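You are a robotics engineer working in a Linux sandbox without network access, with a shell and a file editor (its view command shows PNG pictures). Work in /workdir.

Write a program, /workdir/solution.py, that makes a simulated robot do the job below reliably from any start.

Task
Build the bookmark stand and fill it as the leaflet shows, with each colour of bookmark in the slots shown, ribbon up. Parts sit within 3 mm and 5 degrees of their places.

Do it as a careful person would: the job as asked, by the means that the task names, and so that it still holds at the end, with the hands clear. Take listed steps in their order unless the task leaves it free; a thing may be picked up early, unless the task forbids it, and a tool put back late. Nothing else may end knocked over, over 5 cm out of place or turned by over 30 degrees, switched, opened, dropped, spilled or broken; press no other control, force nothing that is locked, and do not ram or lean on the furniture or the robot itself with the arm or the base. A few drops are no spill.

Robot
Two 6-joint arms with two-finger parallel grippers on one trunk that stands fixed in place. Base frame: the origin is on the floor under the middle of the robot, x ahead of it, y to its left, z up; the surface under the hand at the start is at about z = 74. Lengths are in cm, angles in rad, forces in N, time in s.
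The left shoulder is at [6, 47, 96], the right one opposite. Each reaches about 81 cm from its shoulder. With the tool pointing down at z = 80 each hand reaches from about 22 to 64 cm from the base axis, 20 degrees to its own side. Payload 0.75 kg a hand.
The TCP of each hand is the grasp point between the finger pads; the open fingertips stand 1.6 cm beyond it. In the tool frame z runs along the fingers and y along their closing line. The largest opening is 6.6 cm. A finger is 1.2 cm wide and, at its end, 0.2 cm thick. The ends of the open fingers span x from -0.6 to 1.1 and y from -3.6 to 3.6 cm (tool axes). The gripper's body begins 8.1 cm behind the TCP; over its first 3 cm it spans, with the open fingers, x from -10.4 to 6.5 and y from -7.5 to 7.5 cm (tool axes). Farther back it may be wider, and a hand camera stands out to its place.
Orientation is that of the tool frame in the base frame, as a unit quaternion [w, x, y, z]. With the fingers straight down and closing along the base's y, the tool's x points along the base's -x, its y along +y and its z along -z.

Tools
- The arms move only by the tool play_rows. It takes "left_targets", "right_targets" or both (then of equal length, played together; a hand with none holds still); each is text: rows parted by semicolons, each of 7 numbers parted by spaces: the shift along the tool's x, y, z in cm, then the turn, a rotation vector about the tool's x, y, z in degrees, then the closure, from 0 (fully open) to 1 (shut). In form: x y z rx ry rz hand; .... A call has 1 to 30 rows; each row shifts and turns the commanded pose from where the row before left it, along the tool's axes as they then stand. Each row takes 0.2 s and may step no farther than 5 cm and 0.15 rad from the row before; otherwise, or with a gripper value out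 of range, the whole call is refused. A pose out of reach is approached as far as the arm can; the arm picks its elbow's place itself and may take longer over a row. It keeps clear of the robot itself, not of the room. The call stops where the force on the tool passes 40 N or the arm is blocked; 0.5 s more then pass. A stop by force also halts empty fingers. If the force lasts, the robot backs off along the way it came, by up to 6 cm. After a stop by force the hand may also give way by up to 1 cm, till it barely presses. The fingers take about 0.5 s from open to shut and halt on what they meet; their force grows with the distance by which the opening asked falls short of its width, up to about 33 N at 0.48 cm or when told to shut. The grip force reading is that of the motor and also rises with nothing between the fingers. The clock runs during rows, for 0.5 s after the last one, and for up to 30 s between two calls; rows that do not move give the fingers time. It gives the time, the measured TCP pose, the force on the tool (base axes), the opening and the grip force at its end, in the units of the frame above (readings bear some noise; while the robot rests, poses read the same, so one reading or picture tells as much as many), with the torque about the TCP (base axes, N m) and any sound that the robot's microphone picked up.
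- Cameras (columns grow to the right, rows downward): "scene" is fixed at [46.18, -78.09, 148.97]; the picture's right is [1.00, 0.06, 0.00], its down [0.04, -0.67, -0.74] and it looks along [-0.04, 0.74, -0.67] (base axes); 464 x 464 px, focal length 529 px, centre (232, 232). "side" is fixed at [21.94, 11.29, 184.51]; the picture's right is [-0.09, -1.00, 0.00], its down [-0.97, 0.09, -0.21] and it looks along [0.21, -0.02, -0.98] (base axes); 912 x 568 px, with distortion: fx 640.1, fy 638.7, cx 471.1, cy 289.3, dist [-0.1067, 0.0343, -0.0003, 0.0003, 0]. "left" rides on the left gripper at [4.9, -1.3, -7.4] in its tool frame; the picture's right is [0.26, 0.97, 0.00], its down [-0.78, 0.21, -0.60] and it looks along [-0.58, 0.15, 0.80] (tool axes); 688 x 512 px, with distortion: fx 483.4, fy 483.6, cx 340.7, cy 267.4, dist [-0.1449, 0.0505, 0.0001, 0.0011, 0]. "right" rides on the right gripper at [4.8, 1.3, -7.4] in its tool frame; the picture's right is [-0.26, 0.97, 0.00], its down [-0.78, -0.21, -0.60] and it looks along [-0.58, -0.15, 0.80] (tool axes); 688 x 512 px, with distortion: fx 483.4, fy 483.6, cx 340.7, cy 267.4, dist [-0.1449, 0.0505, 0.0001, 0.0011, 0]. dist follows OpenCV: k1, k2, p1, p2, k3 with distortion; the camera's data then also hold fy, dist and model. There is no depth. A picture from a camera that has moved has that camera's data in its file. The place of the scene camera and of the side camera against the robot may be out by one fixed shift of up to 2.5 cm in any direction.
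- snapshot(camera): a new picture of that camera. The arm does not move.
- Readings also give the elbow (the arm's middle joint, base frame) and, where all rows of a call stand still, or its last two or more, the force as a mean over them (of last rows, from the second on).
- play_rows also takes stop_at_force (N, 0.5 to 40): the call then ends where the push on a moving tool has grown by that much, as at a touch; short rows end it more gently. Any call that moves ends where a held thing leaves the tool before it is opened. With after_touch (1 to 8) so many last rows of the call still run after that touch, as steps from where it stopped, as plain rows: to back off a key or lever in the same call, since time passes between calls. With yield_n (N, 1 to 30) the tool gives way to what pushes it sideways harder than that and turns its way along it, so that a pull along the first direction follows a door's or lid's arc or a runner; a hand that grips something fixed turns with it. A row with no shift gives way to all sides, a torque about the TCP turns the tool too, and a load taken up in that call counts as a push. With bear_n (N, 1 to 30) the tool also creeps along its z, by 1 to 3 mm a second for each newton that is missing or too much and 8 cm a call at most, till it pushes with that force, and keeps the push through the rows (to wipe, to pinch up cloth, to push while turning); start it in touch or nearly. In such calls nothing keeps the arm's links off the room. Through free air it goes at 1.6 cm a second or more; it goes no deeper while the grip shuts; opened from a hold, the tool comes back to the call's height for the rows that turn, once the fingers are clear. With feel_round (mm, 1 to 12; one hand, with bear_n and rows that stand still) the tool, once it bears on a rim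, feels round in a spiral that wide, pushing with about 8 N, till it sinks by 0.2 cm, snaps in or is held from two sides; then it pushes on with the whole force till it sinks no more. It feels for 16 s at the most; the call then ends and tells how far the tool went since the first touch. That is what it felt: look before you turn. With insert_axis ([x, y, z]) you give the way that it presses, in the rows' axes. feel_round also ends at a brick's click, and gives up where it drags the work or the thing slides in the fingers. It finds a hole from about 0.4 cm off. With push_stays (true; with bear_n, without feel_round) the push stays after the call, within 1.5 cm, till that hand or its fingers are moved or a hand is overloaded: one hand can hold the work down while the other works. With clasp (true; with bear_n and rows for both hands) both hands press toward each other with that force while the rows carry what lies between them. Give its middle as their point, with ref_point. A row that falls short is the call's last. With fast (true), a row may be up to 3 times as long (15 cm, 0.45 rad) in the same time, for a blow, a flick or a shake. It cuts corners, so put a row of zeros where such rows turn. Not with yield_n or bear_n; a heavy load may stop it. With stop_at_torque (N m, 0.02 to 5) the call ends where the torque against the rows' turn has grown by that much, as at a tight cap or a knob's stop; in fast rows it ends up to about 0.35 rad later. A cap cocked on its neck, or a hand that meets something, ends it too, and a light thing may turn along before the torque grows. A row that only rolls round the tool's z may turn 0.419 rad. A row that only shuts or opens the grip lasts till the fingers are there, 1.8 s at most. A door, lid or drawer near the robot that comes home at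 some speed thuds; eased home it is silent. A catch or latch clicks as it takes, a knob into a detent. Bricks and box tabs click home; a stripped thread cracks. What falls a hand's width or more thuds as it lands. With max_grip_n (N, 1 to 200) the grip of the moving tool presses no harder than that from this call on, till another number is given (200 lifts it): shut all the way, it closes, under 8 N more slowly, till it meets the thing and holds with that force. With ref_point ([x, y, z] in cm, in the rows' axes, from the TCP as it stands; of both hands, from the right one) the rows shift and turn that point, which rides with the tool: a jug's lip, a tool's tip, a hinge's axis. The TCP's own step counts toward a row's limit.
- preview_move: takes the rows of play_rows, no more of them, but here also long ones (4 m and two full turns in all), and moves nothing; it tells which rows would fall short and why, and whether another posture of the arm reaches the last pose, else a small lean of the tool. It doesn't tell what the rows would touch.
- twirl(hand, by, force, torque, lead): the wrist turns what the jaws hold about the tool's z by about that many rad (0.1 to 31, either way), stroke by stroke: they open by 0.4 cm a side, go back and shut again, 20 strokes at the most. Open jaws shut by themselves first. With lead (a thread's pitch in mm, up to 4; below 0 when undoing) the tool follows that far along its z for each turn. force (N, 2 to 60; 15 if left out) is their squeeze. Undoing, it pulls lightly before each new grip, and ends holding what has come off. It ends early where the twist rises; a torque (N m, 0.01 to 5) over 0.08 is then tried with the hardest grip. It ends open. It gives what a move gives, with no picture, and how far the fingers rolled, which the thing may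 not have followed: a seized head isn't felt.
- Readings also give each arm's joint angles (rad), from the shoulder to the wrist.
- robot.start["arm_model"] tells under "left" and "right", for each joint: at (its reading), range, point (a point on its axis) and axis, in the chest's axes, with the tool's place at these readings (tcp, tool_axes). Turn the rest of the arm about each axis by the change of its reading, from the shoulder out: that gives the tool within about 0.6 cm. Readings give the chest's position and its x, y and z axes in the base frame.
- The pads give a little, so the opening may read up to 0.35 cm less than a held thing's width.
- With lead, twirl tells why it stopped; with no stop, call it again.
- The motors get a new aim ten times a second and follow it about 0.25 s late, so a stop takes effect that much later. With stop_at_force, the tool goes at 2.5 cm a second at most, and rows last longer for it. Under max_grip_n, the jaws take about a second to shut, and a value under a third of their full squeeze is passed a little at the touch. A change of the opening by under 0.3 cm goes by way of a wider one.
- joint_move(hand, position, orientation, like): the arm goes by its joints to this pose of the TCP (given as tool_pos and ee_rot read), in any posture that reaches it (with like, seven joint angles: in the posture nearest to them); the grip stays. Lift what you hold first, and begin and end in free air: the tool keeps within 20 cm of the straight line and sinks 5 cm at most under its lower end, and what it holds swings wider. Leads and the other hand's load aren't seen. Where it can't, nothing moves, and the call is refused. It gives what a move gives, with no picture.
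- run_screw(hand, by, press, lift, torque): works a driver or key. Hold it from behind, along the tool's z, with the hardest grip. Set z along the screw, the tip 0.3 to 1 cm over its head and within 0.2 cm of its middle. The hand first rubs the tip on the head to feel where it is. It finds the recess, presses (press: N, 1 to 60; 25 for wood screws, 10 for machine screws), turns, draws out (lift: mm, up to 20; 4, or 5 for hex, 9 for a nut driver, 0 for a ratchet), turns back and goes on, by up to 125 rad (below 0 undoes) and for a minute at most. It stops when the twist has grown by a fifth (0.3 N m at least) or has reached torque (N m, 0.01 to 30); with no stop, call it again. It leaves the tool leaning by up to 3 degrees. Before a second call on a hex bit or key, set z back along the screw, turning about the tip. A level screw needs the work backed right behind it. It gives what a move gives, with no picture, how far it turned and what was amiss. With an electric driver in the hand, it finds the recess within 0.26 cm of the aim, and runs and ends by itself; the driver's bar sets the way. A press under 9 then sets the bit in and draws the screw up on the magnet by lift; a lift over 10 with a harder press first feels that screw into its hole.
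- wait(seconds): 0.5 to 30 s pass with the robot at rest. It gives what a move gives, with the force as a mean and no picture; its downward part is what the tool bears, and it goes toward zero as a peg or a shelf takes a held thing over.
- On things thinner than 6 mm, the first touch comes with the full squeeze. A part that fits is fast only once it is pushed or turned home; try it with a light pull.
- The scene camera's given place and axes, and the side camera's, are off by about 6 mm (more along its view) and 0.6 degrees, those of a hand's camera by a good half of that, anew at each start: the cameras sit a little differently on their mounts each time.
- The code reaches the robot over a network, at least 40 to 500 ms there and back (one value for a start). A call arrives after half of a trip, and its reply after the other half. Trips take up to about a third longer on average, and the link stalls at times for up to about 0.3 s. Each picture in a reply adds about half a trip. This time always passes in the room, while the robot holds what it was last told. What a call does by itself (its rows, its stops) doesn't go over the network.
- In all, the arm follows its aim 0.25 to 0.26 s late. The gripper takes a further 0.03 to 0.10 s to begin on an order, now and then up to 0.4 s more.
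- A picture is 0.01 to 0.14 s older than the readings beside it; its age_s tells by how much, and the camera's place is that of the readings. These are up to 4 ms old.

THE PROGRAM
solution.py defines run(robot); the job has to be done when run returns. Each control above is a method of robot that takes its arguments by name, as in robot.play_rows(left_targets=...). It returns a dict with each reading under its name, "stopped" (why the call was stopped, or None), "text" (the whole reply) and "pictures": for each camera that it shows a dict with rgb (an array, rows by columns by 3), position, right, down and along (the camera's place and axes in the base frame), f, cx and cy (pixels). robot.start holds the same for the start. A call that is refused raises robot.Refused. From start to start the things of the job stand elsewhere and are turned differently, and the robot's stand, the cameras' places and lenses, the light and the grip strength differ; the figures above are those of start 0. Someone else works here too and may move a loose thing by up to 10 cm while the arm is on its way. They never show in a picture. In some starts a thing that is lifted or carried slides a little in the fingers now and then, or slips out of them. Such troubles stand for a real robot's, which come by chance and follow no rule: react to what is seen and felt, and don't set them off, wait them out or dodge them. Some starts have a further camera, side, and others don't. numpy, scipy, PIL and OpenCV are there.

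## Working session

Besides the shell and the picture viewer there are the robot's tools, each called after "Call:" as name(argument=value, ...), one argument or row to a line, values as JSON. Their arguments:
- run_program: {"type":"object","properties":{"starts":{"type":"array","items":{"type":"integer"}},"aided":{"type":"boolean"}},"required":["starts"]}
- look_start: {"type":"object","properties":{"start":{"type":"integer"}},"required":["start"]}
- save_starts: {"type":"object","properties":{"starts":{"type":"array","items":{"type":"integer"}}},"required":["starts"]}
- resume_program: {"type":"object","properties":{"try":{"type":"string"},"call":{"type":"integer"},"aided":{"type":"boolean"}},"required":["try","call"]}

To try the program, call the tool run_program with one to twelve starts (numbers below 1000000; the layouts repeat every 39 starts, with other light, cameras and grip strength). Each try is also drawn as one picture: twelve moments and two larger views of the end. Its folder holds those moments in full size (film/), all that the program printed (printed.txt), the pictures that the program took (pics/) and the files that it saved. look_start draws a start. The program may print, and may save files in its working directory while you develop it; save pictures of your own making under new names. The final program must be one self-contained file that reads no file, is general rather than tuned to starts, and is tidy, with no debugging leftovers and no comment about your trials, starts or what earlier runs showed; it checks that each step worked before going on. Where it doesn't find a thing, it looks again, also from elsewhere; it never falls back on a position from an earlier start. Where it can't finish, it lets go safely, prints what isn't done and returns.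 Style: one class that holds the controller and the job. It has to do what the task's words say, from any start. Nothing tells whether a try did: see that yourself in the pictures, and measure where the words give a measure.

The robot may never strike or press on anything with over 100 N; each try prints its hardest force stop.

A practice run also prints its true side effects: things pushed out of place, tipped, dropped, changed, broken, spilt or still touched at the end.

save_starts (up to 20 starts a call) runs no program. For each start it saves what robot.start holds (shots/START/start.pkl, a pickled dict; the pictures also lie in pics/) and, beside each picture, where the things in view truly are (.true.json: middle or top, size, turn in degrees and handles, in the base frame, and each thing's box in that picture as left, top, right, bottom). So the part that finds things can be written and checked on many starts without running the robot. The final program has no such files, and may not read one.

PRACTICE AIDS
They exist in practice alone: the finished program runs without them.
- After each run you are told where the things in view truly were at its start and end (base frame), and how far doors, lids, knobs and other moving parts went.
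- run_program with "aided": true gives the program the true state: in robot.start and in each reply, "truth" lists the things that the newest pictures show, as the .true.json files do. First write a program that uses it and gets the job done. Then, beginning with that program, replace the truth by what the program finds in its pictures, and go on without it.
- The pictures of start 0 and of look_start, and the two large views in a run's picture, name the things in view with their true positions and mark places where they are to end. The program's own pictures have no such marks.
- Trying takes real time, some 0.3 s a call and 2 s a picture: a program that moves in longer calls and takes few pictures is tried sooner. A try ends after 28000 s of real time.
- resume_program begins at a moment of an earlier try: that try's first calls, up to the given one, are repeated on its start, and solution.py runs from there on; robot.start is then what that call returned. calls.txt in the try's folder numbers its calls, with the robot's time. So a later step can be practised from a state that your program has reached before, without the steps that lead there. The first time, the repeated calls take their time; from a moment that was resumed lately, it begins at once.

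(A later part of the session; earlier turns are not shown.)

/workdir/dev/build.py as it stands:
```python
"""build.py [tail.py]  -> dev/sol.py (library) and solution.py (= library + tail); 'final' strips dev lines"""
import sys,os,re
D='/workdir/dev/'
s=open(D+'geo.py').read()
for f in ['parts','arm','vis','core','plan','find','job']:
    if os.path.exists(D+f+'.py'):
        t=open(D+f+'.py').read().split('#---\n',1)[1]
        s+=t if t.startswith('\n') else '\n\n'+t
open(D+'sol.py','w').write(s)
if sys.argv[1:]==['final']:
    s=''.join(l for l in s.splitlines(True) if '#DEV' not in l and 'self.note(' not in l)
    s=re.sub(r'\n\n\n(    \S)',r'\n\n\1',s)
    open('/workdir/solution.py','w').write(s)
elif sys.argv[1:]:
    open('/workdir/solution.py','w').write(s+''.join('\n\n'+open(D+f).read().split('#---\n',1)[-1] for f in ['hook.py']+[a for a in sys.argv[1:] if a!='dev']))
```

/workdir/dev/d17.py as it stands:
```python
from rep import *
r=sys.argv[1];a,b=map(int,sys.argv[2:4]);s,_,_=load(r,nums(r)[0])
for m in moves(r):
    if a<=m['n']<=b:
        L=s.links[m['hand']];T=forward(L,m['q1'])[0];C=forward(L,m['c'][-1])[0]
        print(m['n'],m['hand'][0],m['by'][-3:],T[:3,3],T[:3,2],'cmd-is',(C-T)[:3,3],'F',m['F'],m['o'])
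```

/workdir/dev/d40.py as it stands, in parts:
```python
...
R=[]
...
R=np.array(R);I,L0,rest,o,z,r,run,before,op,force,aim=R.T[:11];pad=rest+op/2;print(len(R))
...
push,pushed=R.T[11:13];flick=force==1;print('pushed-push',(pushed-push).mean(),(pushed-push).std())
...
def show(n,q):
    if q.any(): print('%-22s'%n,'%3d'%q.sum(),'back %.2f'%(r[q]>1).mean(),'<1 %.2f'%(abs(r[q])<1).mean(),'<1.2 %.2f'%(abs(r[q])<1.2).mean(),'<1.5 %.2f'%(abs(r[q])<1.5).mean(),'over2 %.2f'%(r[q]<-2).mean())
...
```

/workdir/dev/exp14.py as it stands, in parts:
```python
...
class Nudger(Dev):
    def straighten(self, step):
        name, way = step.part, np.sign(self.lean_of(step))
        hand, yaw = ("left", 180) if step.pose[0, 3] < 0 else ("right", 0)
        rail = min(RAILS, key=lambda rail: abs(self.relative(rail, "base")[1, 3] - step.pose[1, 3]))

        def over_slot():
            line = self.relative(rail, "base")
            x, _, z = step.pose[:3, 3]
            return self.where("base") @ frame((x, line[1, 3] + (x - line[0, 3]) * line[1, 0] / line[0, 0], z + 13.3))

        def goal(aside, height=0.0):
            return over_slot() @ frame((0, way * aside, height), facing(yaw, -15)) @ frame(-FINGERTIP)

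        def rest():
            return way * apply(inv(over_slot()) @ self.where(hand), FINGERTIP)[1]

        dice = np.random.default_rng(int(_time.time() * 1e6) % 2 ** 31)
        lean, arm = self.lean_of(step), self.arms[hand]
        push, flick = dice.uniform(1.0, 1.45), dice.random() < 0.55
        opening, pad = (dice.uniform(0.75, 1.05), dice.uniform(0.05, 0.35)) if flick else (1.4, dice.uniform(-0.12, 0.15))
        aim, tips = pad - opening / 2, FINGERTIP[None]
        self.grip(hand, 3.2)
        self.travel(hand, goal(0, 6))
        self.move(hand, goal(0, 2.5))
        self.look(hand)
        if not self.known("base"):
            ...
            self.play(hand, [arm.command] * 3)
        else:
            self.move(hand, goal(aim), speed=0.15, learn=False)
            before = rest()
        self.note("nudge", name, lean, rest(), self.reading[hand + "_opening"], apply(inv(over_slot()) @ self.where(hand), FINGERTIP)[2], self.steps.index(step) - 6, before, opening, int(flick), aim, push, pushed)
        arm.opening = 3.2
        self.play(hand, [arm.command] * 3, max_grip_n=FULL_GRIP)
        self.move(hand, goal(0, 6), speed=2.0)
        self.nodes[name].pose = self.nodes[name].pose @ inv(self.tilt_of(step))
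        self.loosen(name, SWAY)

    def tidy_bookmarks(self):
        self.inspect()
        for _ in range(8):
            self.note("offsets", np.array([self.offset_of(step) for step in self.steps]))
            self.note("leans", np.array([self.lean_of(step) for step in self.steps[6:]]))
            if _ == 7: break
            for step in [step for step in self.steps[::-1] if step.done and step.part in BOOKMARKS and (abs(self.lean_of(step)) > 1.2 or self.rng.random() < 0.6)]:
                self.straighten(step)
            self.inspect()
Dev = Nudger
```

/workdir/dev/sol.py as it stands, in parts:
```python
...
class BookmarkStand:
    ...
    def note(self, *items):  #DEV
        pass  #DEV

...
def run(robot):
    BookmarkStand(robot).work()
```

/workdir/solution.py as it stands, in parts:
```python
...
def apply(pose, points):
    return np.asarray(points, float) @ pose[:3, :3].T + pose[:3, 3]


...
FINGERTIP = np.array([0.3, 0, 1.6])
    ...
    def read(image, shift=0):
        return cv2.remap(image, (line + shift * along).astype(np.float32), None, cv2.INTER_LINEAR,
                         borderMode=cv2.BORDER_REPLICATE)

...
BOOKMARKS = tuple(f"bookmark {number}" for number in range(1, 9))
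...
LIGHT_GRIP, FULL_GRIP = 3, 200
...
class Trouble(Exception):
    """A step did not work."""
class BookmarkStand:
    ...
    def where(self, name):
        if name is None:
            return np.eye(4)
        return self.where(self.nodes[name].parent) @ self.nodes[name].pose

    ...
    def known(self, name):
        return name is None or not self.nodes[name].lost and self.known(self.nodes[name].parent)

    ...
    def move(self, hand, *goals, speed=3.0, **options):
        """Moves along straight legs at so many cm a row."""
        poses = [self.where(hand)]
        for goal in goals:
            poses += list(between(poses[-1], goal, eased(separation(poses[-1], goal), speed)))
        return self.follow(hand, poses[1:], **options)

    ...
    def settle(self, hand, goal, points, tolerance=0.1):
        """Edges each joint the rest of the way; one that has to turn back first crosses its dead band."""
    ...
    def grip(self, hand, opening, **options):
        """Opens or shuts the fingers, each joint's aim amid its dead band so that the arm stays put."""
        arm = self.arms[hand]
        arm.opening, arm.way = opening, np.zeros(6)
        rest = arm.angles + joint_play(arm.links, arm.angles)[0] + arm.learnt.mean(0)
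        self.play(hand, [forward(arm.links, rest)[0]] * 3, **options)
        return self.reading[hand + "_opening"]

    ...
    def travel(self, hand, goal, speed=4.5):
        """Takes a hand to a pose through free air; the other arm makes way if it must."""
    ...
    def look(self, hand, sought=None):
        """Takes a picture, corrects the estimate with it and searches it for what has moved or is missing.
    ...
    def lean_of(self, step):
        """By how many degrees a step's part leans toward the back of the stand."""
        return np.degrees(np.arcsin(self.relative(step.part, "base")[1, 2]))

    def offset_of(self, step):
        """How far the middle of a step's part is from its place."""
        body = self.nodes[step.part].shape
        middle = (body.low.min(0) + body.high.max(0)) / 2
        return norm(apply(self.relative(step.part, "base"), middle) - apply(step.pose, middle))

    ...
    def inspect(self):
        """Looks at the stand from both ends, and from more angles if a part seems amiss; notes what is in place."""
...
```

View /workdir/my/nudges.png

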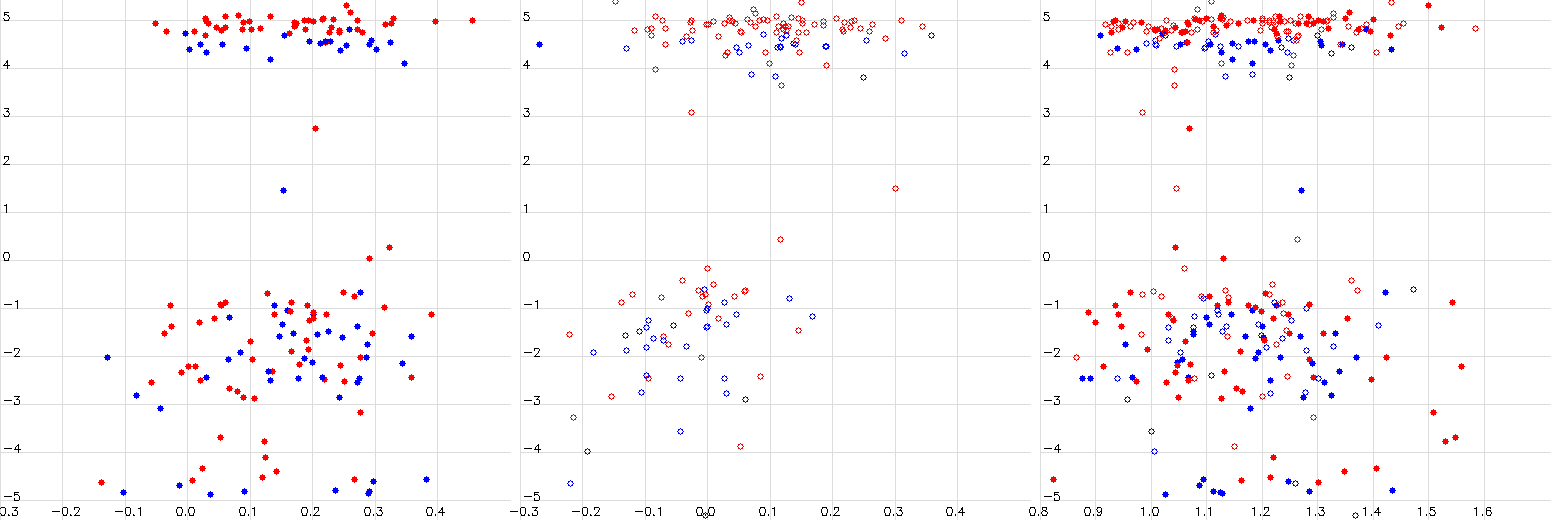

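```bash
cd /workdir/dev; export OMP_NUM_THREADS=1; cat >> d40.py <<'E'
for i in range(8): show('slot %d'%i,I==i)
# later nudges on the same rail in the same round
later=np.zeros(len(R));most=np.zeros(len(R))
for j in range(len(R)):
    k=j+1
    while k<len(R) and I[k]<I[k-1] and I[k]//4==I[j]//4 and run[k]==run[j]: later[j]+=1;most[j]=max(most[j],pushed[k]);k+=1
for n in range(4): show('later %d'%n,later==n)
for a,b in ((.1,1.05),(1.05,1.15),(1.15,1.25),(1.25,2)): show('later push<%.2f'%b,(most>a)&(most<=b));show('   own, last',(later==0)&(pushed>a)&(pushed<=b))
for f,E in ((1,(-1,.1,.2,1)),(0,(-1,-.07,0,.07,1))):
    for a,b in zip(E,E[1:]):
        q=(later==0)&(flick==f)&(pad>a)&(pad<=b);print('flick' if f else 'arm',b,' '.join('%s%.1f'%('+' if l>0 else '_',-x) if x<1 else ('+' if l>0 else '_')+'B' for x,l in sorted(zip(r[q],L0[q]))))
E
python3 d40.py 049 | tail -28; grep -n "TEXT" ../runs/049_start180/log.txt | cut -c1-260; cat >> d38.py <<'E'
I=R[:,0];later=np.zeros(len(R));lp=np.zeros(len(R))
for j in range(len(R)):
    k=j+1
    while k<len(R) and I[k]<I[k-1] and I[k]//4==I[j]//4 and R[k,6]==R[j,6]: later[j]+=1;lp[j]+=abs(R[k,1])<3.6;k+=1
for n,q in (('last',later==0),('later full only',(later>0)&(lp==0)),('later with push',lp>0),('last full',(later==0)&(abs(R[:,1])>4.2)),('last part',(later==0)&(abs(R[:,1])<3.6))): print(n,q.sum(),'back %.2f'%(r[q]>1).mean(),'<1 %.2f'%(abs(r[q])<1).mean(),'<1.2 %.2f'%(abs(r[q])<1.2).mean(),'<1.5 %.2f'%(abs(r[q])<1.5).mean())
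E
python3 d38.py 041 044 045 046 | tail -5;  python3 d38.py 048 | tail -5
```

```text
back                   162 back 0.57 <1 0.07 <1.2 0.12 <1.5 0.16 over2 0.20
slot 0                  32 back 0.22 <1 0.38 <1.2 0.47 <1.5 0.72 over2 0.03
slot 1                  39 back 0.49 <1 0.15 <1.2 0.21 <1.5 0.23 over2 0.18
slot 2                  41 back 0.59 <1 0.02 <1.2 0.05 <1.5 0.10 over2 0.24
slot 3                  42 back 0.52 <1 0.00 <1.2 0.00 <1.5 0.02 over2 0.40
slot 4                  37 back 0.38 <1 0.22 <1.2 0.38 <1.5 0.51 over2 0.03
slot 5                  41 back 0.66 <1 0.05 <1.2 0.07 <1.5 0.10 over2 0.15
slot 6                  42 back 0.57 <1 0.05 <1.2 0.05 <1.5 0.07 over2 0.29
slot 7                  42 back 0.64 <1 0.00 <1.2 0.00 <1.5 0.00 over2 0.33
later 0                 84 back 0.33 <1 0.26 <1.2 0.38 <1.5 0.55 over2 0.05
later 1                 84 back 0.56 <1 0.08 <1.2 0.12 <1.5 0.14 over2 0.18
later 2                 82 back 0.61 <1 0.02 <1.2 0.02 <1.5 0.06 over2 0.29
later 3                 66 back 0.59 <1 0.00 <1.2 0.00 <1.5 0.00 over2 0.38
later push<1.05         29 back 0.41 <1 0.17 <1.2 0.24 <1.5 0.31 over2 0.17
   own, last            20 back 0.40 <1 0.25 <1.2 0.30 <1.5 0.45 over2 0.15
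later push<1.15         44 back 0.57 <1 0.07 <1.2 0.07 <1.5 0.09 over2 0.18
   own, last            24 back 0.17 <1 0.29 <1.2 0.50 <1.5 0.71 over2 0.00
later push<1.25         78 back 0.56 <1 0.01 <1.2 0.03 <1.5 0.05 over2 0.36
   own, last            22 back 0.36 <1 0.23 <1.2 0.36 <1.5 0.50 over2 0.05
later push<2.00         81 back 0.68 <1 0.00 <1.2 0.00 <1.5 0.00 over2 0.28
   own, last            18 back 0.44 <1 0.28 <1.2 0.33 <1.5 0.50 over2 0.00
flick 0.1 +2.7 +2.3 +2.2 +1.4 +1.3 +1.2 _1.2 +0.9
flick 0.2 +1.7 +1.7 _1.5 _1.3 +1.3 +1.1 _1.1 +0.9 +0.9 _B +B +B
flick 1 _1.6 +1.5 _1.5 _1.4 +1.2 _1.1 +1.1 +1.1 +1.0 +0.8 +0.7 _0.7 +-0.3 +B _B _B
arm -0.07 _1.6 +1.6 _1.5 +0.9 +0.8 +0.7 +B
arm 0 +2.0 _1.4 _1.4 _1.4 _1.1 _1.0 +0.8 +0.7 +0.6 _0.6 +0.2 +B +B
arm 0.07 _1.4 _1.1 +0.9 +0.7 +0.6 +0.5 +B +B +B +B
arm 1 _1.2 _0.8 +-0.4 +B _B +B +B _B +B _B _B +B +B +B +B +B +B +B
171:35|85| TEXT ['stops so far: 1, the hardest at 44 N', 'stopped in row 2 (left hand): the force on the tool passed its limit at 44 N (the readings are from after the stop); the commanded pose is now the measured one']
172:36|87| TEXT ['stops so far: 1, the hardest at 44 N']
174:37|89| TEXT ['stops so far: 1, the hardest at 44 N']
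175:38|91| TEXT ['stops so far: 1, the hardest at 44 N']
176:39|94| TEXT ['stops so far: 1, the hardest at 44 N']
177:40|95| TEXT ['stops so far: 1, the hardest at 44 N']
178:41|98| TEXT ['stops so far: 1, the hardest at 44 N']
179:42|99| TEXT ['stops so far: 1, the hardest at 44 N']
180:43|101| TEXT ['stops so far: 1, the hardest at 44 N']
181:44|103| TEXT ['stops so far: 1, the hardest at 44 N']
183:46|109| TEXT ['stops so far: 1, the hardest at 44 N']
185:48|111| TEXT ['stops so far: 1, the hardest at 44 N']
186:49|114| TEXT ['stops so far: 1, the hardest at 44 N']
188:51|116| TEXT ['stops so far: 1, the hardest at 44 N']
189:52|118| TEXT ['stops so far: 1, the hardest at 44 N']
190:53|119| TEXT ['stops so far: 1, the hardest at 44 N']
191:54|121| TEXT ['stops so far: 1, the hardest at 44 N']
193:55|122| TEXT ['stops so far: 1, the hardest at 44 N']
194:56|123| TEXT ['stops so far: 1, the hardest at 44 N']
195:57|125| TEXT ['stops so far: 1, the hardest at 44 N']
196:58|126| TEXT ['stops so far: 1, the hardest at 44 N']
198:59|133| TEXT ['stops so far: 1, the hardest at 44 N']
199:60|135| TEXT ['stops so far: 1, the hardest at 44 N']
200:61|137| TEXT ['stops so far: 1, the hardest at 44 N']
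201:62|138| TEXT ['stops so far: 1, the hardest at 44 N']
202:63|140| TEXT ['stops so far: 1, the hardest at 44 N']
203:64|142| TEXT ['stops so far: 1, the hardest at 44 N']
204:65|147| TEXT ['stops so far: 1, the hardest at 44 N']
208:67|153| TEXT ['stops so far: 1, the hardest at 44 N']
210:69|156| TEXT ['stops so far: 1, the hardest at 44 N']
211:70|159| TEXT ['stops so far: 1, the hardest at 44 N']
213:71|160| TEXT ['stops so far: 1, the hardest at 44 N']
214:72|162| TEXT ['stops so far: 1, the hardest at 44 N']
216:73|164| TEXT ['stops so far: 1, the hardest at 44 N']
217:74|166| TEXT ['stops so far: 1, the hardest at 44 N']
218:75|172| TEXT ['stops so far: 1, the hardest at 44 N']
219:76|178| TEXT ['stops so far: 1, the hardest at 44 N']
226:79|181| TEXT ['stops so far: 1, the hardest at 44 N']
232:82|184| TEXT ['stops so far: 1, the hardest at 44 N']
233:83|186| TEXT ['stops so far: 1, the hardest at 44 N']
235:84|188| TEXT ['stops so far: 1, the hardest at 44 N']
237:85|189| TEXT ['stops so far: 1, the hardest at 44 N']
242:87|192| TEXT ['stops so far: 1, the hardest at 44 N']
248:89|194| TEXT ['stops so far: 1, the hardest at 44 N']
249:90|197| TEXT ['stops so far: 1, the hardest at 44 N']
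250:91|199| TEXT ['stops so far: 1, the hardest at 44 N']
256:93|206| TEXT ['stops so far: 1, the hardest at 44 N']
258:95|208| TEXT ['stops so far: 1, the hardest at 44 N']
259:96|211| TEXT ['stops so far: 1, the hardest at 44 N']
261:97|212| TEXT ['stops so far: 1, the hardest at 44 N']
262:98|214| TEXT ['stops so far: 1, the hardest at 44 N']
264:99|216| TEXT ['stops so far: 1, the hardest at 44 N']
265:100|218| TEXT ['stops so far: 1, the hardest at 44 N']
266:101|223| TEXT ['stops so far: 1, the hardest at 44 N']
267:102|227| TEXT ['stops so far: 1, the hardest at 44 N']
272:105|231| TEXT ['stops so far: 1, the hardest at 44 N']
278:108|234| TEXT ['stops so far: 1, the hardest at 44 N']
279:109|236| TEXT ['stops so far: 1, the hardest at 44 N']
281:110|238| TEXT ['stops so far: 1, the hardest at 44 N']
287:112|241| TEXT ['stops so far: 1, the hardest at 44 N']
294:114|243| TEXT ['stops so far: 1, the hardest at 44 N']
295:115|246| TEXT ['stops so far: 1, the hardest at 44 N']
296:116|247| TEXT ['stops so far: 1, the hardest at 44 N']
303:118|253| TEXT ['stops so far: 1, the hardest at 44 N']
307:120|256| TEXT ['stops so far: 1, the hardest at 44 N']
309:122|259| TEXT ['stops so far: 1, the hardest at 44 N']
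310:123|261| TEXT ['stops so far: 1, the hardest at 44 N']
312:124|262| TEXT ['stops so far: 1, the hardest at 44 N']
314:125|265| TEXT ['stops so far: 1, the hardest at 44 N']
315:126|266| TEXT ['stops so far: 1, the hardest at 44 N']
316:127|271| TEXT ['stops so far: 1, the hardest at 44 N']
317:128|273| TEXT ['stops so far: 1, the hardest at 44 N']
321:131|277| TEXT ['stops so far: 1, the hardest at 44 N']
325:134|280| TEXT ['stops so far: 1, the hardest at 44 N']
326:135|282| TEXT ['stops so far: 1, the hardest at 44 N']
327:136|283| TEXT ['stops so far: 1, the hardest at 44 N']
329:137|285| TEXT ['stops so far: 1, the hardest at 44 N']
333:139|288| TEXT ['stops so far: 1, the hardest at 44 N']
334:140|289| TEXT ['stops so far: 1, the hardest at 44 N']
336:141|291| TEXT ['stops so far: 1, the hardest at 44 N']
338:142|292| TEXT ['stops so far: 1, the hardest at 44 N']
341:144|296| TEXT ['stops so far: 1, the hardest at 44 N']
343:145|298| TEXT ['stops so far: 1, the hardest at 44 N']
345:146|299| TEXT ['stops so far: 1, the hardest at 44 N']
348:148|302| TEXT ['stops so far: 1, the hardest at 44 N']
351:151|305| TEXT ['stops so far: 1, the hardest at 44 N']
352:152|306| TEXT ['stops so far: 1, the hardest at 44 N']
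353:153|308| TEXT ['stops so far: 1, the hardest at 44 N']
355:154|310| TEXT ['stops so far: 1, the hardest at 44 N']
359:156|312| TEXT ['stops so far: 1, the hardest at 44 N']
360:157|314| TEXT ['stops so far: 1, the hardest at 44 N']
361:158|315| TEXT ['stops so far: 1, the hardest at 44 N']
362:159|316| TEXT ['stops so far: 1, the hardest at 44 N']
364:160|318| TEXT ['stops so far: 1, the hardest at 44 N']
368:162|322| TEXT ['stops so far: 1, the hardest at 44 N']
369:163|324| TEXT ['stops so far: 1, the hardest at 44 N']
373:166|327| TEXT ['stops so far: 1, the hardest at 44 N']
379:169|330| TEXT ['stops so far: 1, the hardest at 44 N']
381:170|332| TEXT ['stops so far: 1, the hardest at 44 N']
385:172|335| TEXT ['stops so far: 1, the hardest at 44 N']
386:173|336| TEXT ['stops so far: 1, the hardest at 44 N']
387:174|338| TEXT ['stops so far: 1, the hardest at 44 N']
389:175|340| TEXT ['stops so far: 1, the hardest at 44 N']
393:177|342| TEXT ['stops so far: 1, the hardest at 44 N']
397:179|345| TEXT ['stops so far: 1, the hardest at 44 N']
398:180|347| TEXT ['stops so far: 1, the hardest at 44 N']
399:181|348| TEXT ['stops so far: 1, the hardest at 44 N']
404:183|356| TEXT ['stops so far: 1, the hardest at 44 N']
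405:184|359| TEXT ['stops so far: 1, the hardest at 44 N']
407:186|363| TEXT ['stops so far: 1, the hardest at 44 N']
409:188|365| TEXT ['stops so far: 1, the hardest at 44 N']
410:189|367| TEXT ['stops so far: 1, the hardest at 44 N']
412:190|369| TEXT ['stops so far: 1, the hardest at 44 N']
414:191|371| TEXT ['stops so far: 1, the hardest at 44 N']
415:192|372| TEXT ['stops so far: 1, the hardest at 44 N']
416:193|378| TEXT ['stops so far: 1, the hardest at 44 N']
417:194|385| TEXT ['stops so far: 1, the hardest at 44 N']
418:195|388| TEXT ['stops so far: 1, the hardest at 44 N']
419:196|393| TEXT ['stops so far: 1, the hardest at 44 N']
423:199|397| TEXT ['stops so far: 1, the hardest at 44 N']
429:202|400| TEXT ['stops so far: 1, the hardest at 44 N']
430:203|401| TEXT ['stops so far: 1, the hardest at 44 N']
432:204|403| TEXT ['stops so far: 1, the hardest at 44 N']
437:206|406| TEXT ['stops so far: 1, the hardest at 44 N']
442:208|409| TEXT ['stops so far: 1, the hardest at 44 N']
446:210|411| TEXT ['stops so far: 1, the hardest at 44 N']
447:211|413| TEXT ['stops so far: 1, the hardest at 44 N']
448:212|415| TEXT ['stops so far: 1, the hardest at 44 N']
453:214|423| TEXT ['stops so far: 1, the hardest at 44 N']
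454:215|426| TEXT ['stops so far: 1, the hardest at 44 N']
456:217|428| TEXT ['stops so far: 1, the hardest at 44 N']
457:218|431| TEXT ['stops so far: 1, the hardest at 44 N']
459:220|433| TEXT ['stops so far: 1, the hardest at 44 N']
460:221|435| TEXT ['stops so far: 1, the hardest at 44 N']
462:222|437| TEXT ['stops so far: 1, the hardest at 44 N']
464:223|439| TEXT ['stops so far: 1, the hardest at 44 N']
465:224|440| TEXT ['stops so far: 1, the hardest at 44 N']
466:225|446| TEXT ['stops so far: 1, the hardest at 44 N']
467:226|453| TEXT ['stops so far: 1, the hardest at 44 N']
468:227|457| TEXT ['stops so far: 1, the hardest at 44 N']
469:228|462| TEXT ['stops so far: 1, the hardest at 44 N']
473:231|465| TEXT ['stops so far: 1, the hardest at 44 N']
477:234|468| TEXT ['stops so far: 1, the hardest at 44 N']
478:235|470| TEXT ['stops so far: 1, the hardest at 44 N']
479:236|471| TEXT ['stops so far: 1, the hardest at 44 N']
480:237|472| TEXT ['stops so far: 1, the hardest at 44 N']
482:238|474| TEXT ['stops so far: 1, the hardest at 44 N']
486:240|477| TEXT ['stops so far: 1, the hardest at 44 N']
487:241|478| TEXT ['stops so far: 1, the hardest at 44 N']
488:242|479| TEXT ['stops so far: 1, the hardest at 44 N']
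490:243|481| TEXT ['stops so far: 1, the hardest at 44 N']
496:245|484| TEXT ['stops so far: 1, the hardest at 44 N']
500:247|486| TEXT ['stops so far: 1, the hardest at 44 N']
501:248|488| TEXT ['stops so far: 1, the hardest at 44 N']
502:249|490| TEXT ['stops so far: 1, the hardest at 44 N']
507:251|496| TEXT ['stops so far: 1, the hardest at 44 N']
509:253|499| TEXT ['stops so far: 1, the hardest at 44 N']
511:255|501| TEXT ['stops so far: 1, the hardest at 44 N']
512:256|503| TEXT ['stops so far: 1, the hardest at 44 N']
514:257|505| TEXT ['stops so far: 1, the hardest at 44 N']
516:258|507| TEXT ['stops so far: 1, the hardest at 44 N']
517:259|509| TEXT ['stops so far: 1, the hardest at 44 N']
518:260|514| TEXT ['stops so far: 1, the hardest at 44 N']
519:261|516| TEXT ['stops so far: 1, the hardest at 44 N']
523:264|519| TEXT ['stops so far: 1, the hardest at 44 N']
527:267|523| TEXT ['stops so far: 1, the hardest at 44 N']
529:268|525| TEXT ['stops so far: 1, the hardest at 44 N']
533:270|527| TEXT ['stops so far: 1, the hardest at 44 N']
535:271|529| TEXT ['stops so far: 1, the hardest at 44 N']
539:273|532| TEXT ['stops so far: 1, the hardest at 44 N']
540:274|534| TEXT ['stops so far: 1, the hardest at 44 N']
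541:275|535| TEXT ['stops so far: 1, the hardest at 44 N']
542:276|536| TEXT ['stops so far: 1, the hardest at 44 N']
544:277|538| TEXT ['stops so far: 1, the hardest at 44 N']
548:279|541| TEXT ['stops so far: 1, the hardest at 44 N']
551:282|544| TEXT ['stops so far: 1, the hardest at 44 N']
552:283|546| TEXT ['stops so far: 1, the hardest at 44 N']
554:284|548| TEXT ['stops so far: 1, the hardest at 44 N']
556:285|549| TEXT ['stops so far: 1, the hardest at 44 N']
559:287|552| TEXT ['stops so far: 1, the hardest at 44 N']
560:288|553| TEXT ['stops so far: 1, the hardest at 44 N']
562:289|555| TEXT ['stops so far: 1, the hardest at 44 N']
566:291|559| TEXT ['stops so far: 1, the hardest at 44 N']
567:292|561| TEXT ['stops so far: 1, the hardest at 44 N']
571:295|565| TEXT ['stops so far: 1, the hardest at 44 N']
575:298|568| TEXT ['stops so far: 1, the hardest at 44 N']
577:299|570| TEXT ['stops so far: 1, the hardest at 44 N']
581:301|572| TEXT ['stops so far: 1, the hardest at 44 N']
583:302|574| TEXT ['stops so far: 1, the hardest at 44 N']
585:303|576| TEXT ['stops so far: 1, the hardest at 44 N']
588:305|578| TEXT ['stops so far: 1, the hardest at 44 N']
589:306|580| TEXT ['stops so far: 1, the hardest at 44 N']
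590:307|581| TEXT ['stops so far: 1, the hardest at 44 N']
592:308|583| TEXT ['stops so far: 1, the hardest at 44 N']
596:310|586| TEXT ['stops so far: 1, the hardest at 44 N']
600:312|589| TEXT ['stops so far: 1, the hardest at 44 N']
601:313|591| TEXT ['stops so far: 1, the hardest at 44 N']
602:314|592| TEXT ['stops so far: 1, the hardest at 44 N']
607:316|599| TEXT ['stops so far: 1, the hardest at 44 N']
608:317|605| TEXT ['stops so far: 1, the hardest at 44 N']
610:319|607| TEXT ['stops so far: 1, the hardest at 44 N']
611:320|610| TEXT ['stops so far: 1, the hardest at 44 N']
613:321|611| TEXT ['stops so far: 1, the hardest at 44 N']
615:322|614| TEXT ['stops so far: 1, the hardest at 44 N']
616:323|615| TEXT ['stops so far: 1, the hardest at 44 N']
618:325|624| TEXT ['stops so far: 1, the hardest at 44 N']
619:326|628| TEXT ['stops so far: 1, the hardest at 44 N']
620:327|634| TEXT ['stops so far: 1, the hardest at 44 N']
624:330|638| TEXT ['stops so far: 1, the hardest at 44 N']
628:333|641| TEXT ['stops so far: 1, the hardest at 44 N']
629:334|642| TEXT ['stops so far: 1, the hardest at 44 N']
630:335|644| TEXT ['stops so far: 1, the hardest at 44 N']
631:336|645| TEXT ['stops so far: 1, the hardest at 44 N']
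633:337|647| TEXT ['stops so far: 1, the hardest at 44 N']
637:339|650| TEXT ['stops so far: 1, the hardest at 44 N']
641:341|653| TEXT ['stops so far: 1, the hardest at 44 N']
642:342|655| TEXT ['stops so far: 1, the hardest at 44 N']
643:343|657| TEXT ['stops so far: 1, the hardest at 44 N']
646:345|660| TEXT ['stops so far: 1, the hardest at 44 N']
< truncated lines 248-771 >
...984|2162| TEXT ['stops so far: 1, the hardest at 44 N']
1437:985|2164| TEXT ['stops so far: 1, the hardest at 44 N']
1438:986|2166| TEXT ['stops so far: 1, the hardest at 44 N']
1439:987|2168| TEXT ['stops so far: 1, the hardest at 44 N']
1440:988|2169| TEXT ['stops so far: 1, the hardest at 44 N']
1442:990|2173| TEXT ['stops so far: 1, the hardest at 44 N']
1443:991|2174| TEXT ['stops so far: 1, the hardest at 44 N']
1444:992|2177| TEXT ['stops so far: 1, the hardest at 44 N']
1445:993|2183| TEXT ['stops so far: 1, the hardest at 44 N']
1447:994|2185| TEXT ['stops so far: 1, the hardest at 44 N']
1448:995|2187| TEXT ['stops so far: 1, the hardest at 44 N']
1449:996|2188| TEXT ['stops so far: 1, the hardest at 44 N']
1450:997|2194| TEXT ['stops so far: 1, the hardest at 44 N']
1451:998|2196| TEXT ['stops so far: 1, the hardest at 44 N']
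1452:999|2198| TEXT ['stops so far: 1, the hardest at 44 N']
1454:1001|2201| TEXT ['stops so far: 1, the hardest at 44 N']
1455:1002|2203| TEXT ['stops so far: 1, the hardest at 44 N']
1456:1003|2206| TEXT ['stops so far: 1, the hardest at 44 N']
1457:1004|2209| TEXT ['stops so far: 1, the hardest at 44 N']
1458:1005|2210| TEXT ['stops so far: 1, the hardest at 44 N']
1459:1006|2212| TEXT ['stops so far: 1, the hardest at 44 N']
1461:1007|2213| TEXT ['stops so far: 1, the hardest at 44 N']
1462:1008|2216| TEXT ['stops so far: 1, the hardest at 44 N']
1463:1009|2217| TEXT ['stops so far: 1, the hardest at 44 N']
1464:1010|2219| TEXT ['stops so far: 1, the hardest at 44 N']
1465:1011|2221| TEXT ['stops so far: 1, the hardest at 44 N']
1467:1013|2224| TEXT ['stops so far: 1, the hardest at 44 N']
1468:1014|2226| TEXT ['stops so far: 1, the hardest at 44 N']
1469:1015|2229| TEXT ['stops so far: 1, the hardest at 44 N']
1470:1016|2232| TEXT ['stops so far: 1, the hardest at 44 N']
1471:1017|2233| TEXT ['stops so far: 1, the hardest at 44 N']
1472:1018|2235| TEXT ['stops so far: 1, the hardest at 44 N']
1473:1019|2237| TEXT ['stops so far: 1, the hardest at 44 N']
1475:1020|2239| TEXT ['stops so far: 1, the hardest at 44 N']
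1476:1021|2241| TEXT ['stops so far: 1, the hardest at 44 N']
1477:1022|2242| TEXT ['stops so far: 1, the hardest at 44 N']
1478:1023|2249| TEXT ['stops so far: 1, the hardest at 44 N']
1479:1024|2251| TEXT ['stops so far: 1, the hardest at 44 N']
1481:1026|2254| TEXT ['stops so far: 1, the hardest at 44 N']
1482:1027|2259| TEXT ['stops so far: 1, the hardest at 44 N']
1486:1029|2261| TEXT ['stops so far: 1, the hardest at 44 N']
1487:1030|2268| TEXT ['stops so far: 1, the hardest at 44 N']
1488:1031|2270| TEXT ['stops so far: 1, the hardest at 44 N']
1489:1032|2272| TEXT ['stops so far: 1, the hardest at 44 N']
1491:1034|2275| TEXT ['stops so far: 1, the hardest at 44 N']
1492:1035|2277| TEXT ['stops so far: 1, the hardest at 44 N']
1493:1036|2279| TEXT ['stops so far: 1, the hardest at 44 N']
1494:1037|2285| TEXT ['stops so far: 1, the hardest at 44 N']
1496:1038|2286| TEXT ['stops so far: 1, the hardest at 44 N']
1497:1039|2289| TEXT ['stops so far: 1, the hardest at 44 N']
1498:1040|2290| TEXT ['stops so far: 1, the hardest at 44 N']
1499:1041|2292| TEXT ['stops so far: 1, the hardest at 44 N']
1500:1042|2294| TEXT ['stops so far: 1, the hardest at 44 N']
1502:1044|2298| TEXT ['stops so far: 1, the hardest at 44 N']
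1503:1045|2299| TEXT ['stops so far: 1, the hardest at 44 N']
1504:1046|2302| TEXT ['stops so far: 1, the hardest at 44 N']
1505:1047|2306| TEXT ['stops so far: 1, the hardest at 44 N']
1506:1048|2307| TEXT ['stops so far: 1, the hardest at 44 N']
1507:1049|2308| TEXT ['stops so far: 1, the hardest at 44 N']
1508:1050|2310| TEXT ['stops so far: 1, the hardest at 44 N']
1509:1051|2311| TEXT ['stops so far: 1, the hardest at 44 N']
1511:1052|2313| TEXT ['stops so far: 1, the hardest at 44 N']
1512:1053|2315| TEXT ['stops so far: 1, the hardest at 44 N']
1513:1054|2317| TEXT ['stops so far: 1, the hardest at 44 N']
1514:1055|2323| TEXT ['stops so far: 1, the hardest at 44 N']
1515:1056|2330| TEXT ['stops so far: 1, the hardest at 44 N']
1516:1057|2332| TEXT ['stops so far: 1, the hardest at 44 N']
1517:1058|2333| TEXT ['stops so far: 1, the hardest at 44 N']
1519:1060|2337| TEXT ['stops so far: 1, the hardest at 44 N']
1520:1061|2338| TEXT ['stops so far: 1, the hardest at 44 N']
1521:1062|2341| TEXT ['stops so far: 1, the hardest at 44 N']
1522:1063|2344| TEXT ['stops so far: 1, the hardest at 44 N']
1523:1064|2345| TEXT ['stops so far: 1, the hardest at 44 N']
1524:1065|2346| TEXT ['stops so far: 1, the hardest at 44 N']
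1525:1066|2348| TEXT ['stops so far: 1, the hardest at 44 N']
1527:1067|2350| TEXT ['stops so far: 1, the hardest at 44 N']
1528:1068|2352| TEXT ['stops so far: 1, the hardest at 44 N']
1529:1069|2354| TEXT ['stops so far: 1, the hardest at 44 N']
1530:1070|2356| TEXT ['stops so far: 1, the hardest at 44 N']
1531:1071|2358| TEXT ['stops so far: 1, the hardest at 44 N']
1533:1073|2361| TEXT ['stops so far: 1, the hardest at 44 N']
1534:1074|2362| TEXT ['stops so far: 1, the hardest at 44 N']
1535:1075|2365| TEXT ['stops so far: 1, the hardest at 44 N']
1536:1076|2368| TEXT ['stops so far: 1, the hardest at 44 N']
1537:1077|2369| TEXT ['stops so far: 1, the hardest at 44 N']
1538:1078|2371| TEXT ['stops so far: 1, the hardest at 44 N']
1540:1079|2373| TEXT ['stops so far: 1, the hardest at 44 N']
1541:1080|2375| TEXT ['stops so far: 1, the hardest at 44 N']
1542:1081|2377| TEXT ['stops so far: 1, the hardest at 44 N']
1543:1082|2382| TEXT ['stops so far: 1, the hardest at 44 N']
1544:1083|2384| TEXT ['stops so far: 1, the hardest at 44 N']
1546:1085|2387| TEXT ['stops so far: 1, the hardest at 44 N']
1547:1086|2389| TEXT ['stops so far: 1, the hardest at 44 N']
1548:1087|2392| TEXT ['stops so far: 1, the hardest at 44 N']
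1549:1088|2395| TEXT ['stops so far: 1, the hardest at 44 N']
1550:1089|2396| TEXT ['stops so far: 1, the hardest at 44 N']
1551:1090|2398| TEXT ['stops so far: 1, the hardest at 44 N']
1553:1091|2400| TEXT ['stops so far: 1, the hardest at 44 N']
1554:1092|2402| TEXT ['stops so far: 1, the hardest at 44 N']
1555:1093|2403| TEXT ['stops so far: 1, the hardest at 44 N']
1556:1094|2405| TEXT ['stops so far: 1, the hardest at 44 N']
1557:1095|2407| TEXT ['stops so far: 1, the hardest at 44 N']
1559:1097|2410| TEXT ['stops so far: 1, the hardest at 44 N']
1560:1098|2412| TEXT ['stops so far: 1, the hardest at 44 N']
1561:1099|2414| TEXT ['stops so far: 1, the hardest at 44 N']
1562:1100|2417| TEXT ['stops so far: 1, the hardest at 44 N']
1563:1101|2419| TEXT ['stops so far: 1, the hardest at 44 N']
1564:1102|2420| TEXT ['stops so far: 1, the hardest at 44 N']
1565:1103|2422| TEXT ['stops so far: 1, the hardest at 44 N']
1567:1104|2423| TEXT ['stops so far: 1, the hardest at 44 N']
1568:1105|2426| TEXT ['stops so far: 1, the hardest at 44 N']
1569:1106|2427| TEXT ['stops so far: 1, the hardest at 44 N']
1570:1107|2433| TEXT ['stops so far: 1, the hardest at 44 N']
1571:1108|2435| TEXT ['stops so far: 1, the hardest at 44 N']
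1572:1109|2437| TEXT ['stops so far: 1, the hardest at 44 N']
1574:1111|2440| TEXT ['stops so far: 1, the hardest at 44 N']
1575:1112|2442| TEXT ['stops so far: 1, the hardest at 44 N']
1576:1113|2444| TEXT ['stops so far: 1, the hardest at 44 N']
1577:1114|2447| TEXT ['stops so far: 1, the hardest at 44 N']
1578:1115|2449| TEXT ['stops so far: 1, the hardest at 44 N']
1580:1116|2451| TEXT ['stops so far: 1, the hardest at 44 N']
1581:1117|2453| TEXT ['stops so far: 1, the hardest at 44 N']
1582:1118|2454| TEXT ['stops so far: 1, the hardest at 44 N']
1583:1119|2456| TEXT ['stops so far: 1, the hardest at 44 N']
1584:1120|2458| TEXT ['stops so far: 1, the hardest at 44 N']
1586:1122|2461| TEXT ['stops so far: 1, the hardest at 44 N']
1587:1123|2463| TEXT ['stops so far: 1, the hardest at 44 N']
1588:1124|2465| TEXT ['stops so far: 1, the hardest at 44 N']
1589:1125|2471| TEXT ['stops so far: 1, the hardest at 44 N']
1591:1126|2474| TEXT ['stops so far: 1, the hardest at 44 N']
1592:1127|2476| TEXT ['stops so far: 1, the hardest at 44 N']
1593:1128|2478| TEXT ['stops so far: 1, the hardest at 44 N']
1594:1129|2484| TEXT ['stops so far: 1, the hardest at 44 N']
1595:1130|2486| TEXT ['stops so far: 1, the hardest at 44 N']
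1597:1132|2489| TEXT ['stops so far: 1, the hardest at 44 N']
1598:1133|2494| TEXT ['stops so far: 1, the hardest at 44 N']
1602:1135|2496| TEXT ['stops so far: 1, the hardest at 44 N']
1603:1136|2503| TEXT ['stops so far: 1, the hardest at 44 N']
1604:1137|2505| TEXT ['stops so far: 1, the hardest at 44 N']
1605:1138|2507| TEXT ['stops so far: 1, the hardest at 44 N']
1607:1140|2510| TEXT ['stops so far: 1, the hardest at 44 N']
1608:1141|2512| TEXT ['stops so far: 1, the hardest at 44 N']
1609:1142|2514| TEXT ['stops so far: 1, the hardest at 44 N']
1610:1143|2518| TEXT ['stops so far: 1, the hardest at 44 N']
1611:1144|2519| TEXT ['stops so far: 1, the hardest at 44 N']
1612:1145|2520| TEXT ['stops so far: 1, the hardest at 44 N']
1613:1146|2522| TEXT ['stops so far: 1, the hardest at 44 N']
1615:1147|2524| TEXT ['stops so far: 1, the hardest at 44 N']
1616:1148|2526| TEXT ['stops so far: 1, the hardest at 44 N']
1617:1149|2528| TEXT ['stops so far: 1, the hardest at 44 N']
1618:1150|2530| TEXT ['stops so far: 1, the hardest at 44 N']
1619:1151|2532| TEXT ['stops so far: 1, the hardest at 44 N']
1621:1153|2535| TEXT ['stops so far: 1, the hardest at 44 N']
1622:1154|2536| TEXT ['stops so far: 1, the hardest at 44 N']
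1623:1155|2539| TEXT ['stops so far: 1, the hardest at 44 N']
1624:1156|2544| TEXT ['stops so far: 1, the hardest at 44 N']
1626:1157|2546| TEXT ['stops so far: 1, the hardest at 44 N']
1627:1158|2548| TEXT ['stops so far: 1, the hardest at 44 N']
1628:1159|2550| TEXT ['stops so far: 1, the hardest at 44 N']
1629:1160|2556| TEXT ['stops so far: 1, the hardest at 44 N']
1630:1161|2563| TEXT ['stops so far: 1, the hardest at 44 N']
1631:1162|2565| TEXT ['stops so far: 1, the hardest at 44 N']
1632:1163|2566| TEXT ['stops so far: 1, the hardest at 44 N']
1634:1165|2570| TEXT ['stops so far: 1, the hardest at 44 N']
1635:1166|2571| TEXT ['stops so far: 1, the hardest at 44 N']
1636:1167|2574| TEXT ['stops so far: 1, the hardest at 44 N']
1637:1168|2577| TEXT ['stops so far: 1, the hardest at 44 N']
1638:1169|2578| TEXT ['stops so far: 1, the hardest at 44 N']
1639:1170|2580| TEXT ['stops so far: 1, the hardest at 44 N']
1640:1171|2581| TEXT ['stops so far: 1, the hardest at 44 N']
1642:1172|2583| TEXT ['stops so far: 1, the hardest at 44 N']
1643:1173|2585| TEXT ['stops so far: 1, the hardest at 44 N']
1644:1174|2587| TEXT ['stops so far: 1, the hardest at 44 N']
1645:1175|2589| TEXT ['stops so far: 1, the hardest at 44 N']
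1646:1176|2590| TEXT ['stops so far: 1, the hardest at 44 N']
1648:1178|2594| TEXT ['stops so far: 1, the hardest at 44 N']
1649:1179|2595| TEXT ['stops so far: 1, the hardest at 44 N']
1650:1180|2598| TEXT ['stops so far: 1, the hardest at 44 N']
1651:1181|2603| TEXT ['stops so far: 1, the hardest at 44 N']
1653:1182|2605| TEXT ['stops so far: 1, the hardest at 44 N']
1654:1183|2607| TEXT ['stops so far: 1, the hardest at 44 N']
1655:1184|2609| TEXT ['stops so far: 1, the hardest at 44 N']
1656:1185|2614| TEXT ['stops so far: 1, the hardest at 44 N']
1657:1186|2616| TEXT ['stops so far: 1, the hardest at 44 N']
1659:1188|2619| TEXT ['stops so far: 1, the hardest at 44 N']
1660:1189|2621| TEXT ['stops so far: 1, the hardest at 44 N']
1661:1190|2624| TEXT ['stops so far: 1, the hardest at 44 N']
1662:1191|2627| TEXT ['stops so far: 1, the hardest at 44 N']
1663:1192|2629| TEXT ['stops so far: 1, the hardest at 44 N']
1665:1193|2630| TEXT ['stops so far: 1, the hardest at 44 N']
1666:1194|2633| TEXT ['stops so far: 1, the hardest at 44 N']
1667:1195|2634| TEXT ['stops so far: 1, the hardest at 44 N']
1668:1196|2636| TEXT ['stops so far: 1, the hardest at 44 N']
1669:1197|2638| TEXT ['stops so far: 1, the hardest at 44 N']
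1671:1199|2641| TEXT ['stops so far: 1, the hardest at 44 N']
1672:1200|2643| TEXT ['stops so far: 1, the hardest at 44 N']
1673:1201|2645| TEXT ['stops so far: 1, the hardest at 44 N']
1674:1202|2648| TEXT ['stops so far: 1, the hardest at 44 N']
1675:1203|2650| TEXT ['stops so far: 1, the hardest at 44 N']
1677:1204|2652| TEXT ['stops so far: 1, the hardest at 44 N']
1678:1205|2654| TEXT ['stops so far: 1, the hardest at 44 N']
1679:1206|2656| TEXT ['stops so far: 1, the hardest at 44 N']
1680:1207|2662| TEXT ['stops so far: 1, the hardest at 44 N']
1681:1208|2664| TEXT ['stops so far: 1, the hardest at 44 N']
1682:1209|2665| TEXT ['stops so far: 1, the hardest at 44 N']
1684:1211|2669| TEXT ['stops so far: 1, the hardest at 44 N']
1685:1212|2670| TEXT ['stops so far: 1, the hardest at 44 N']
1686:1213|2673| TEXT ['stops so far: 1, the hardest at 44 N']
1687:1214|2676| TEXT ['stops so far: 1, the hardest at 44 N']
1688:1215|2677| TEXT ['stops so far: 1, the hardest at 44 N']
1689:1216|2679| TEXT ['stops so far: 1, the hardest at 44 N']
1690:1217|2681| TEXT ['stops so far: 1, the hardest at 44 N']
1692:1218|2683| TEXT ['stops so far: 1, the hardest at 44 N']
1693:1219|2685| TEXT ['stops so far: 1, the hardest at 44 N']
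1694:1220|2687| TEXT ['stops so far: 1, the hardest at 44 N']
1695:1221|2688| TEXT ['stops so far: 1, the hardest at 44 N']
1696:1222|2690| TEXT ['stops so far: 1, the hardest at 44 N']
1698:1224|2694| TEXT ['stops so far: 1, the hardest at 44 N']
1699:1225|2695| TEXT ['stops so far: 1, the hardest at 44 N']
1700:1226|2698| TEXT ['stops so far: 1, the hardest at 44 N']
1701:1227|2701| TEXT ['stops so far: 1, the hardest at 44 N']
1702:1228|2703| TEXT ['stops so far: 1, the hardest at 44 N']
1704:1229|2705| TEXT ['stops so far: 1, the hardest at 44 N']
1705:1230|2707| TEXT ['stops so far: 1, the hardest at 44 N']
1706:1231|2709| TEXT ['stops so far: 1, the hardest at 44 N']
1707:1232|2716| TEXT ['stops so far: 1, the hardest at 44 N']
1708:1233|2717| TEXT ['stops so far: 1, the hardest at 44 N']
1712:1235|2720| TEXT ['stops so far: 1, the hardest at 44 N']
1713:1236|2724| TEXT ['stops so far: 1, the hardest at 44 N']
1718:1238|2727| TEXT ['stops so far: 1, the hardest at 44 N']
1719:1239|2729| TEXT ['stops so far: 1, the hardest at 44 N']
1720:1240|2733| TEXT ['stops so far: 1, the hardest at 44 N']
1721:1241|2738| TEXT ['stops so far: 1, the hardest at 44 N']
last 199 back 0.08 <1 0.17 <1.2 0.33 <1.5 0.54
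later full only 54 back 0.07 <1 0.15 <1.2 0.24 <1.5 0.46
later with push 108 back 0.05 <1 0.14 <1.2 0.26 <1.5 0.44
last full 51 back 0.12 <1 0.24 <1.2 0.37 <1.5 0.61
last part 142 back 0.06 <1 0.14 <1.2 0.31 <1.5 0.51
last 113 back 0.04 <1 0.21 <1.2 0.36 <1.5 0.58
later full only 36 back 0.11 <1 0.17 <1.2 0.33 <1.5 0.44
later with push 209 back 0.13 <1 0.16 <1.2 0.26 <1.5 0.41
last full 18 back 0.11 <1 0.44 <1.2 0.72 <1.5 0.83
last part 90 back 0.03 <1 0.14 <1.2 0.27 <1.5 0.51
```

```bash
cd /workdir/dev; export OMP_NUM_THREADS=1
python3 - <<'E'
s=open('exp14.py').read()
a=s.index("        lean, arm =");b=s.index("        self.nodes[name].pose = self.nodes")
s=s[:a]+'''        lean = self.lean_of(step)
        kind = dice.integers(3)
        opening, pad = [(1.5, dice.uniform(-0.12, 0.0)), (0.95, dice.uniform(0.08, 0.24)), (0.6, dice.uniform(0.0, 0.1))][kind]
        aim, tips = pad - opening / 2, FINGERTIP[None]
        self.grip(hand, 3.2)
        self.travel(hand, goal(0, 6))
        self.move(hand, goal(0, 2.5))
        self.settle(hand, goal(0, 2.5), tips, 0.2)
        self.move(hand, goal(0), goal(0.8), speed=0.7)
        self.grip(hand, 1.5, max_grip_n=LIGHT_GRIP)
        self.look(hand)
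        if not self.known("base"):
            raise Trouble("the stand has moved")
        self.move(hand, goal(aim), speed=0.2, learn=False)
        self.settle(hand, goal(aim), tips, 0.12)
        before = rest()
        if kind:
            self.grip(hand, opening)
        self.note("nudge", name, lean, rest(), self.reading[hand + "_opening"], apply(inv(over_slot()) @ self.where(hand), FINGERTIP)[2], self.steps.index(step) - 6, before, opening, kind, aim, way)
        self.grip(hand, 2.2, max_grip_n=FULL_GRIP)
        self.move(hand, goal(0, 6), speed=2.0)
'''+s[b:]
s=s.replace("np.sign(self.lean_of(step))","np.sign(self.lean_of(step) * (abs(self.lean_of(step)) - 4.2))")
a=s.index("    def tidy_bookmarks")
s=s[:a]+'''    def tidy_bookmarks(self):
        self.inspect()
        for limit in np.linspace(0.15, 0.27, 13):
            self.note("offsets", np.array([self.offset_of(step) for step in self.steps]))
            self.note("leans", np.array([self.lean_of(step) for step in self.steps[6:]]))
            leaning = [step for step in self.steps[::-1] if step.done and step.part in BOOKMARKS
                       and self.offset_of(step) > limit and abs(self.lean_of(step)) > 0.6]
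            if not leaning:
                break
            for step in leaning:
                self.straighten(step)
            self.inspect()
Dev = Nudger
'''
open('exp15.py','w').write(s)
E
python3 build.py exp15.py; python3 -c "import ast;ast.parse(open('/workdir/solution.py').read())"; sed -n 3,5p exp15.py; ./lg 049_180 | sed -n 1,16p | cut -c1-200; python3 d17.py 049_180 30 37 | cut -c1-200 | head -12
```

```text
    def straighten(self, step):
        name, way = step.part, np.sign(self.lean_of(step) * (abs(self.lean_of(step)) - 4.2))
        hand, yaw = ("left", 180) if step.pose[0, 3] < 0 else ("right", 0)
2 STEP sort_bookmarks
14 colours 0 [2 0 3 1 1 3 0 2] [.87 .9 .94 .94 .94 .92 .94 .95]
14 STEP bring_base
14 slide left .756 .861
14 grasp rail 2 1.65 [0. 0. .55] 0 90.0 .0
21 at grasp [-.15 -.02 -.02 .11 .03 .4]
22 width 2.37 [-.16 .02 .01 .08 .12 .19]
23 DROP rail 2 [34.27 25.19 77.45 -.13 -.29 111.25] .0 4]
right_elbow: [4.92, -47.79, 126.6]
left joints allow a turn about the tool's z of: [5.585, -.524]
chest position: [.02, .0, 96.01]
chest axes: [[1.0, .0, .0], [.0, 1.0, .0], [.0, .0, 1.0]]
23 TROUBLE the rail 2 slipped out of the fingers
28 slide left .821 .356
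28 grasp rail 2 2.755 [0. 0. .55] 0 -90.0 .0
32 ends rail 2 .0 494.513 494.513 [.78 .92 .3] [1. .85 .93 .3]
30 l ['reach_for', 'move', 'follow'] [34.33 25.66 79.6 ] [ 0.27  0.09 -0.96] cmd-is [ 0.25 -0.07  0.11] F [-0.4, -1.6, 2.5] 6.59
32 l ['pick_up', 'reach_for', 'grip'] [34.27 25.66 79.54] [ 0.27  0.09 -0.96] cmd-is [ 0.27 -0.27  0.58] F [1.5, -1.8, -0.9] 4.0
33 l ['reach_for', 'move', 'follow'] [34.44 25.52 76.2 ] [ 0.27  0.09 -0.96] cmd-is [ 0.54 -0.51 -0.23] F [-13.8, 8.9, 24.5] 4.03
34 l ['pick_up', 'reach_for', 'settle'] [34.38 25.5  76.17] [ 0.28  0.1  -0.96] cmd-is [ 0.64 -0.54 -0.67] F [-3.1, 0.5, 7.4] 4.02
35 l ['pick_up', 'reach_for', 'grip'] [34.5  25.4  76.22] [ 0.28  0.09 -0.96] cmd-is [ 0.37 -0.32  0.39] F [-0.7, 1.5, -0.4] 2.37
36 l ['pick_up', 'move', 'follow'] [34.63 25.02 80.08] [ 0.29  0.07 -0.96] cmd-is [ 0.46 -0.44  0.65] F [-1.3, 0.0, -5.5] 2.37
37 l ['park', 'pick_up', 'grip'] [34.86 24.87 80.15] [ 0.29  0.06 -0.95] cmd-is [ 0.2  -0.1   0.26] F [0.2, 1.0, -1.1] 2.37
```

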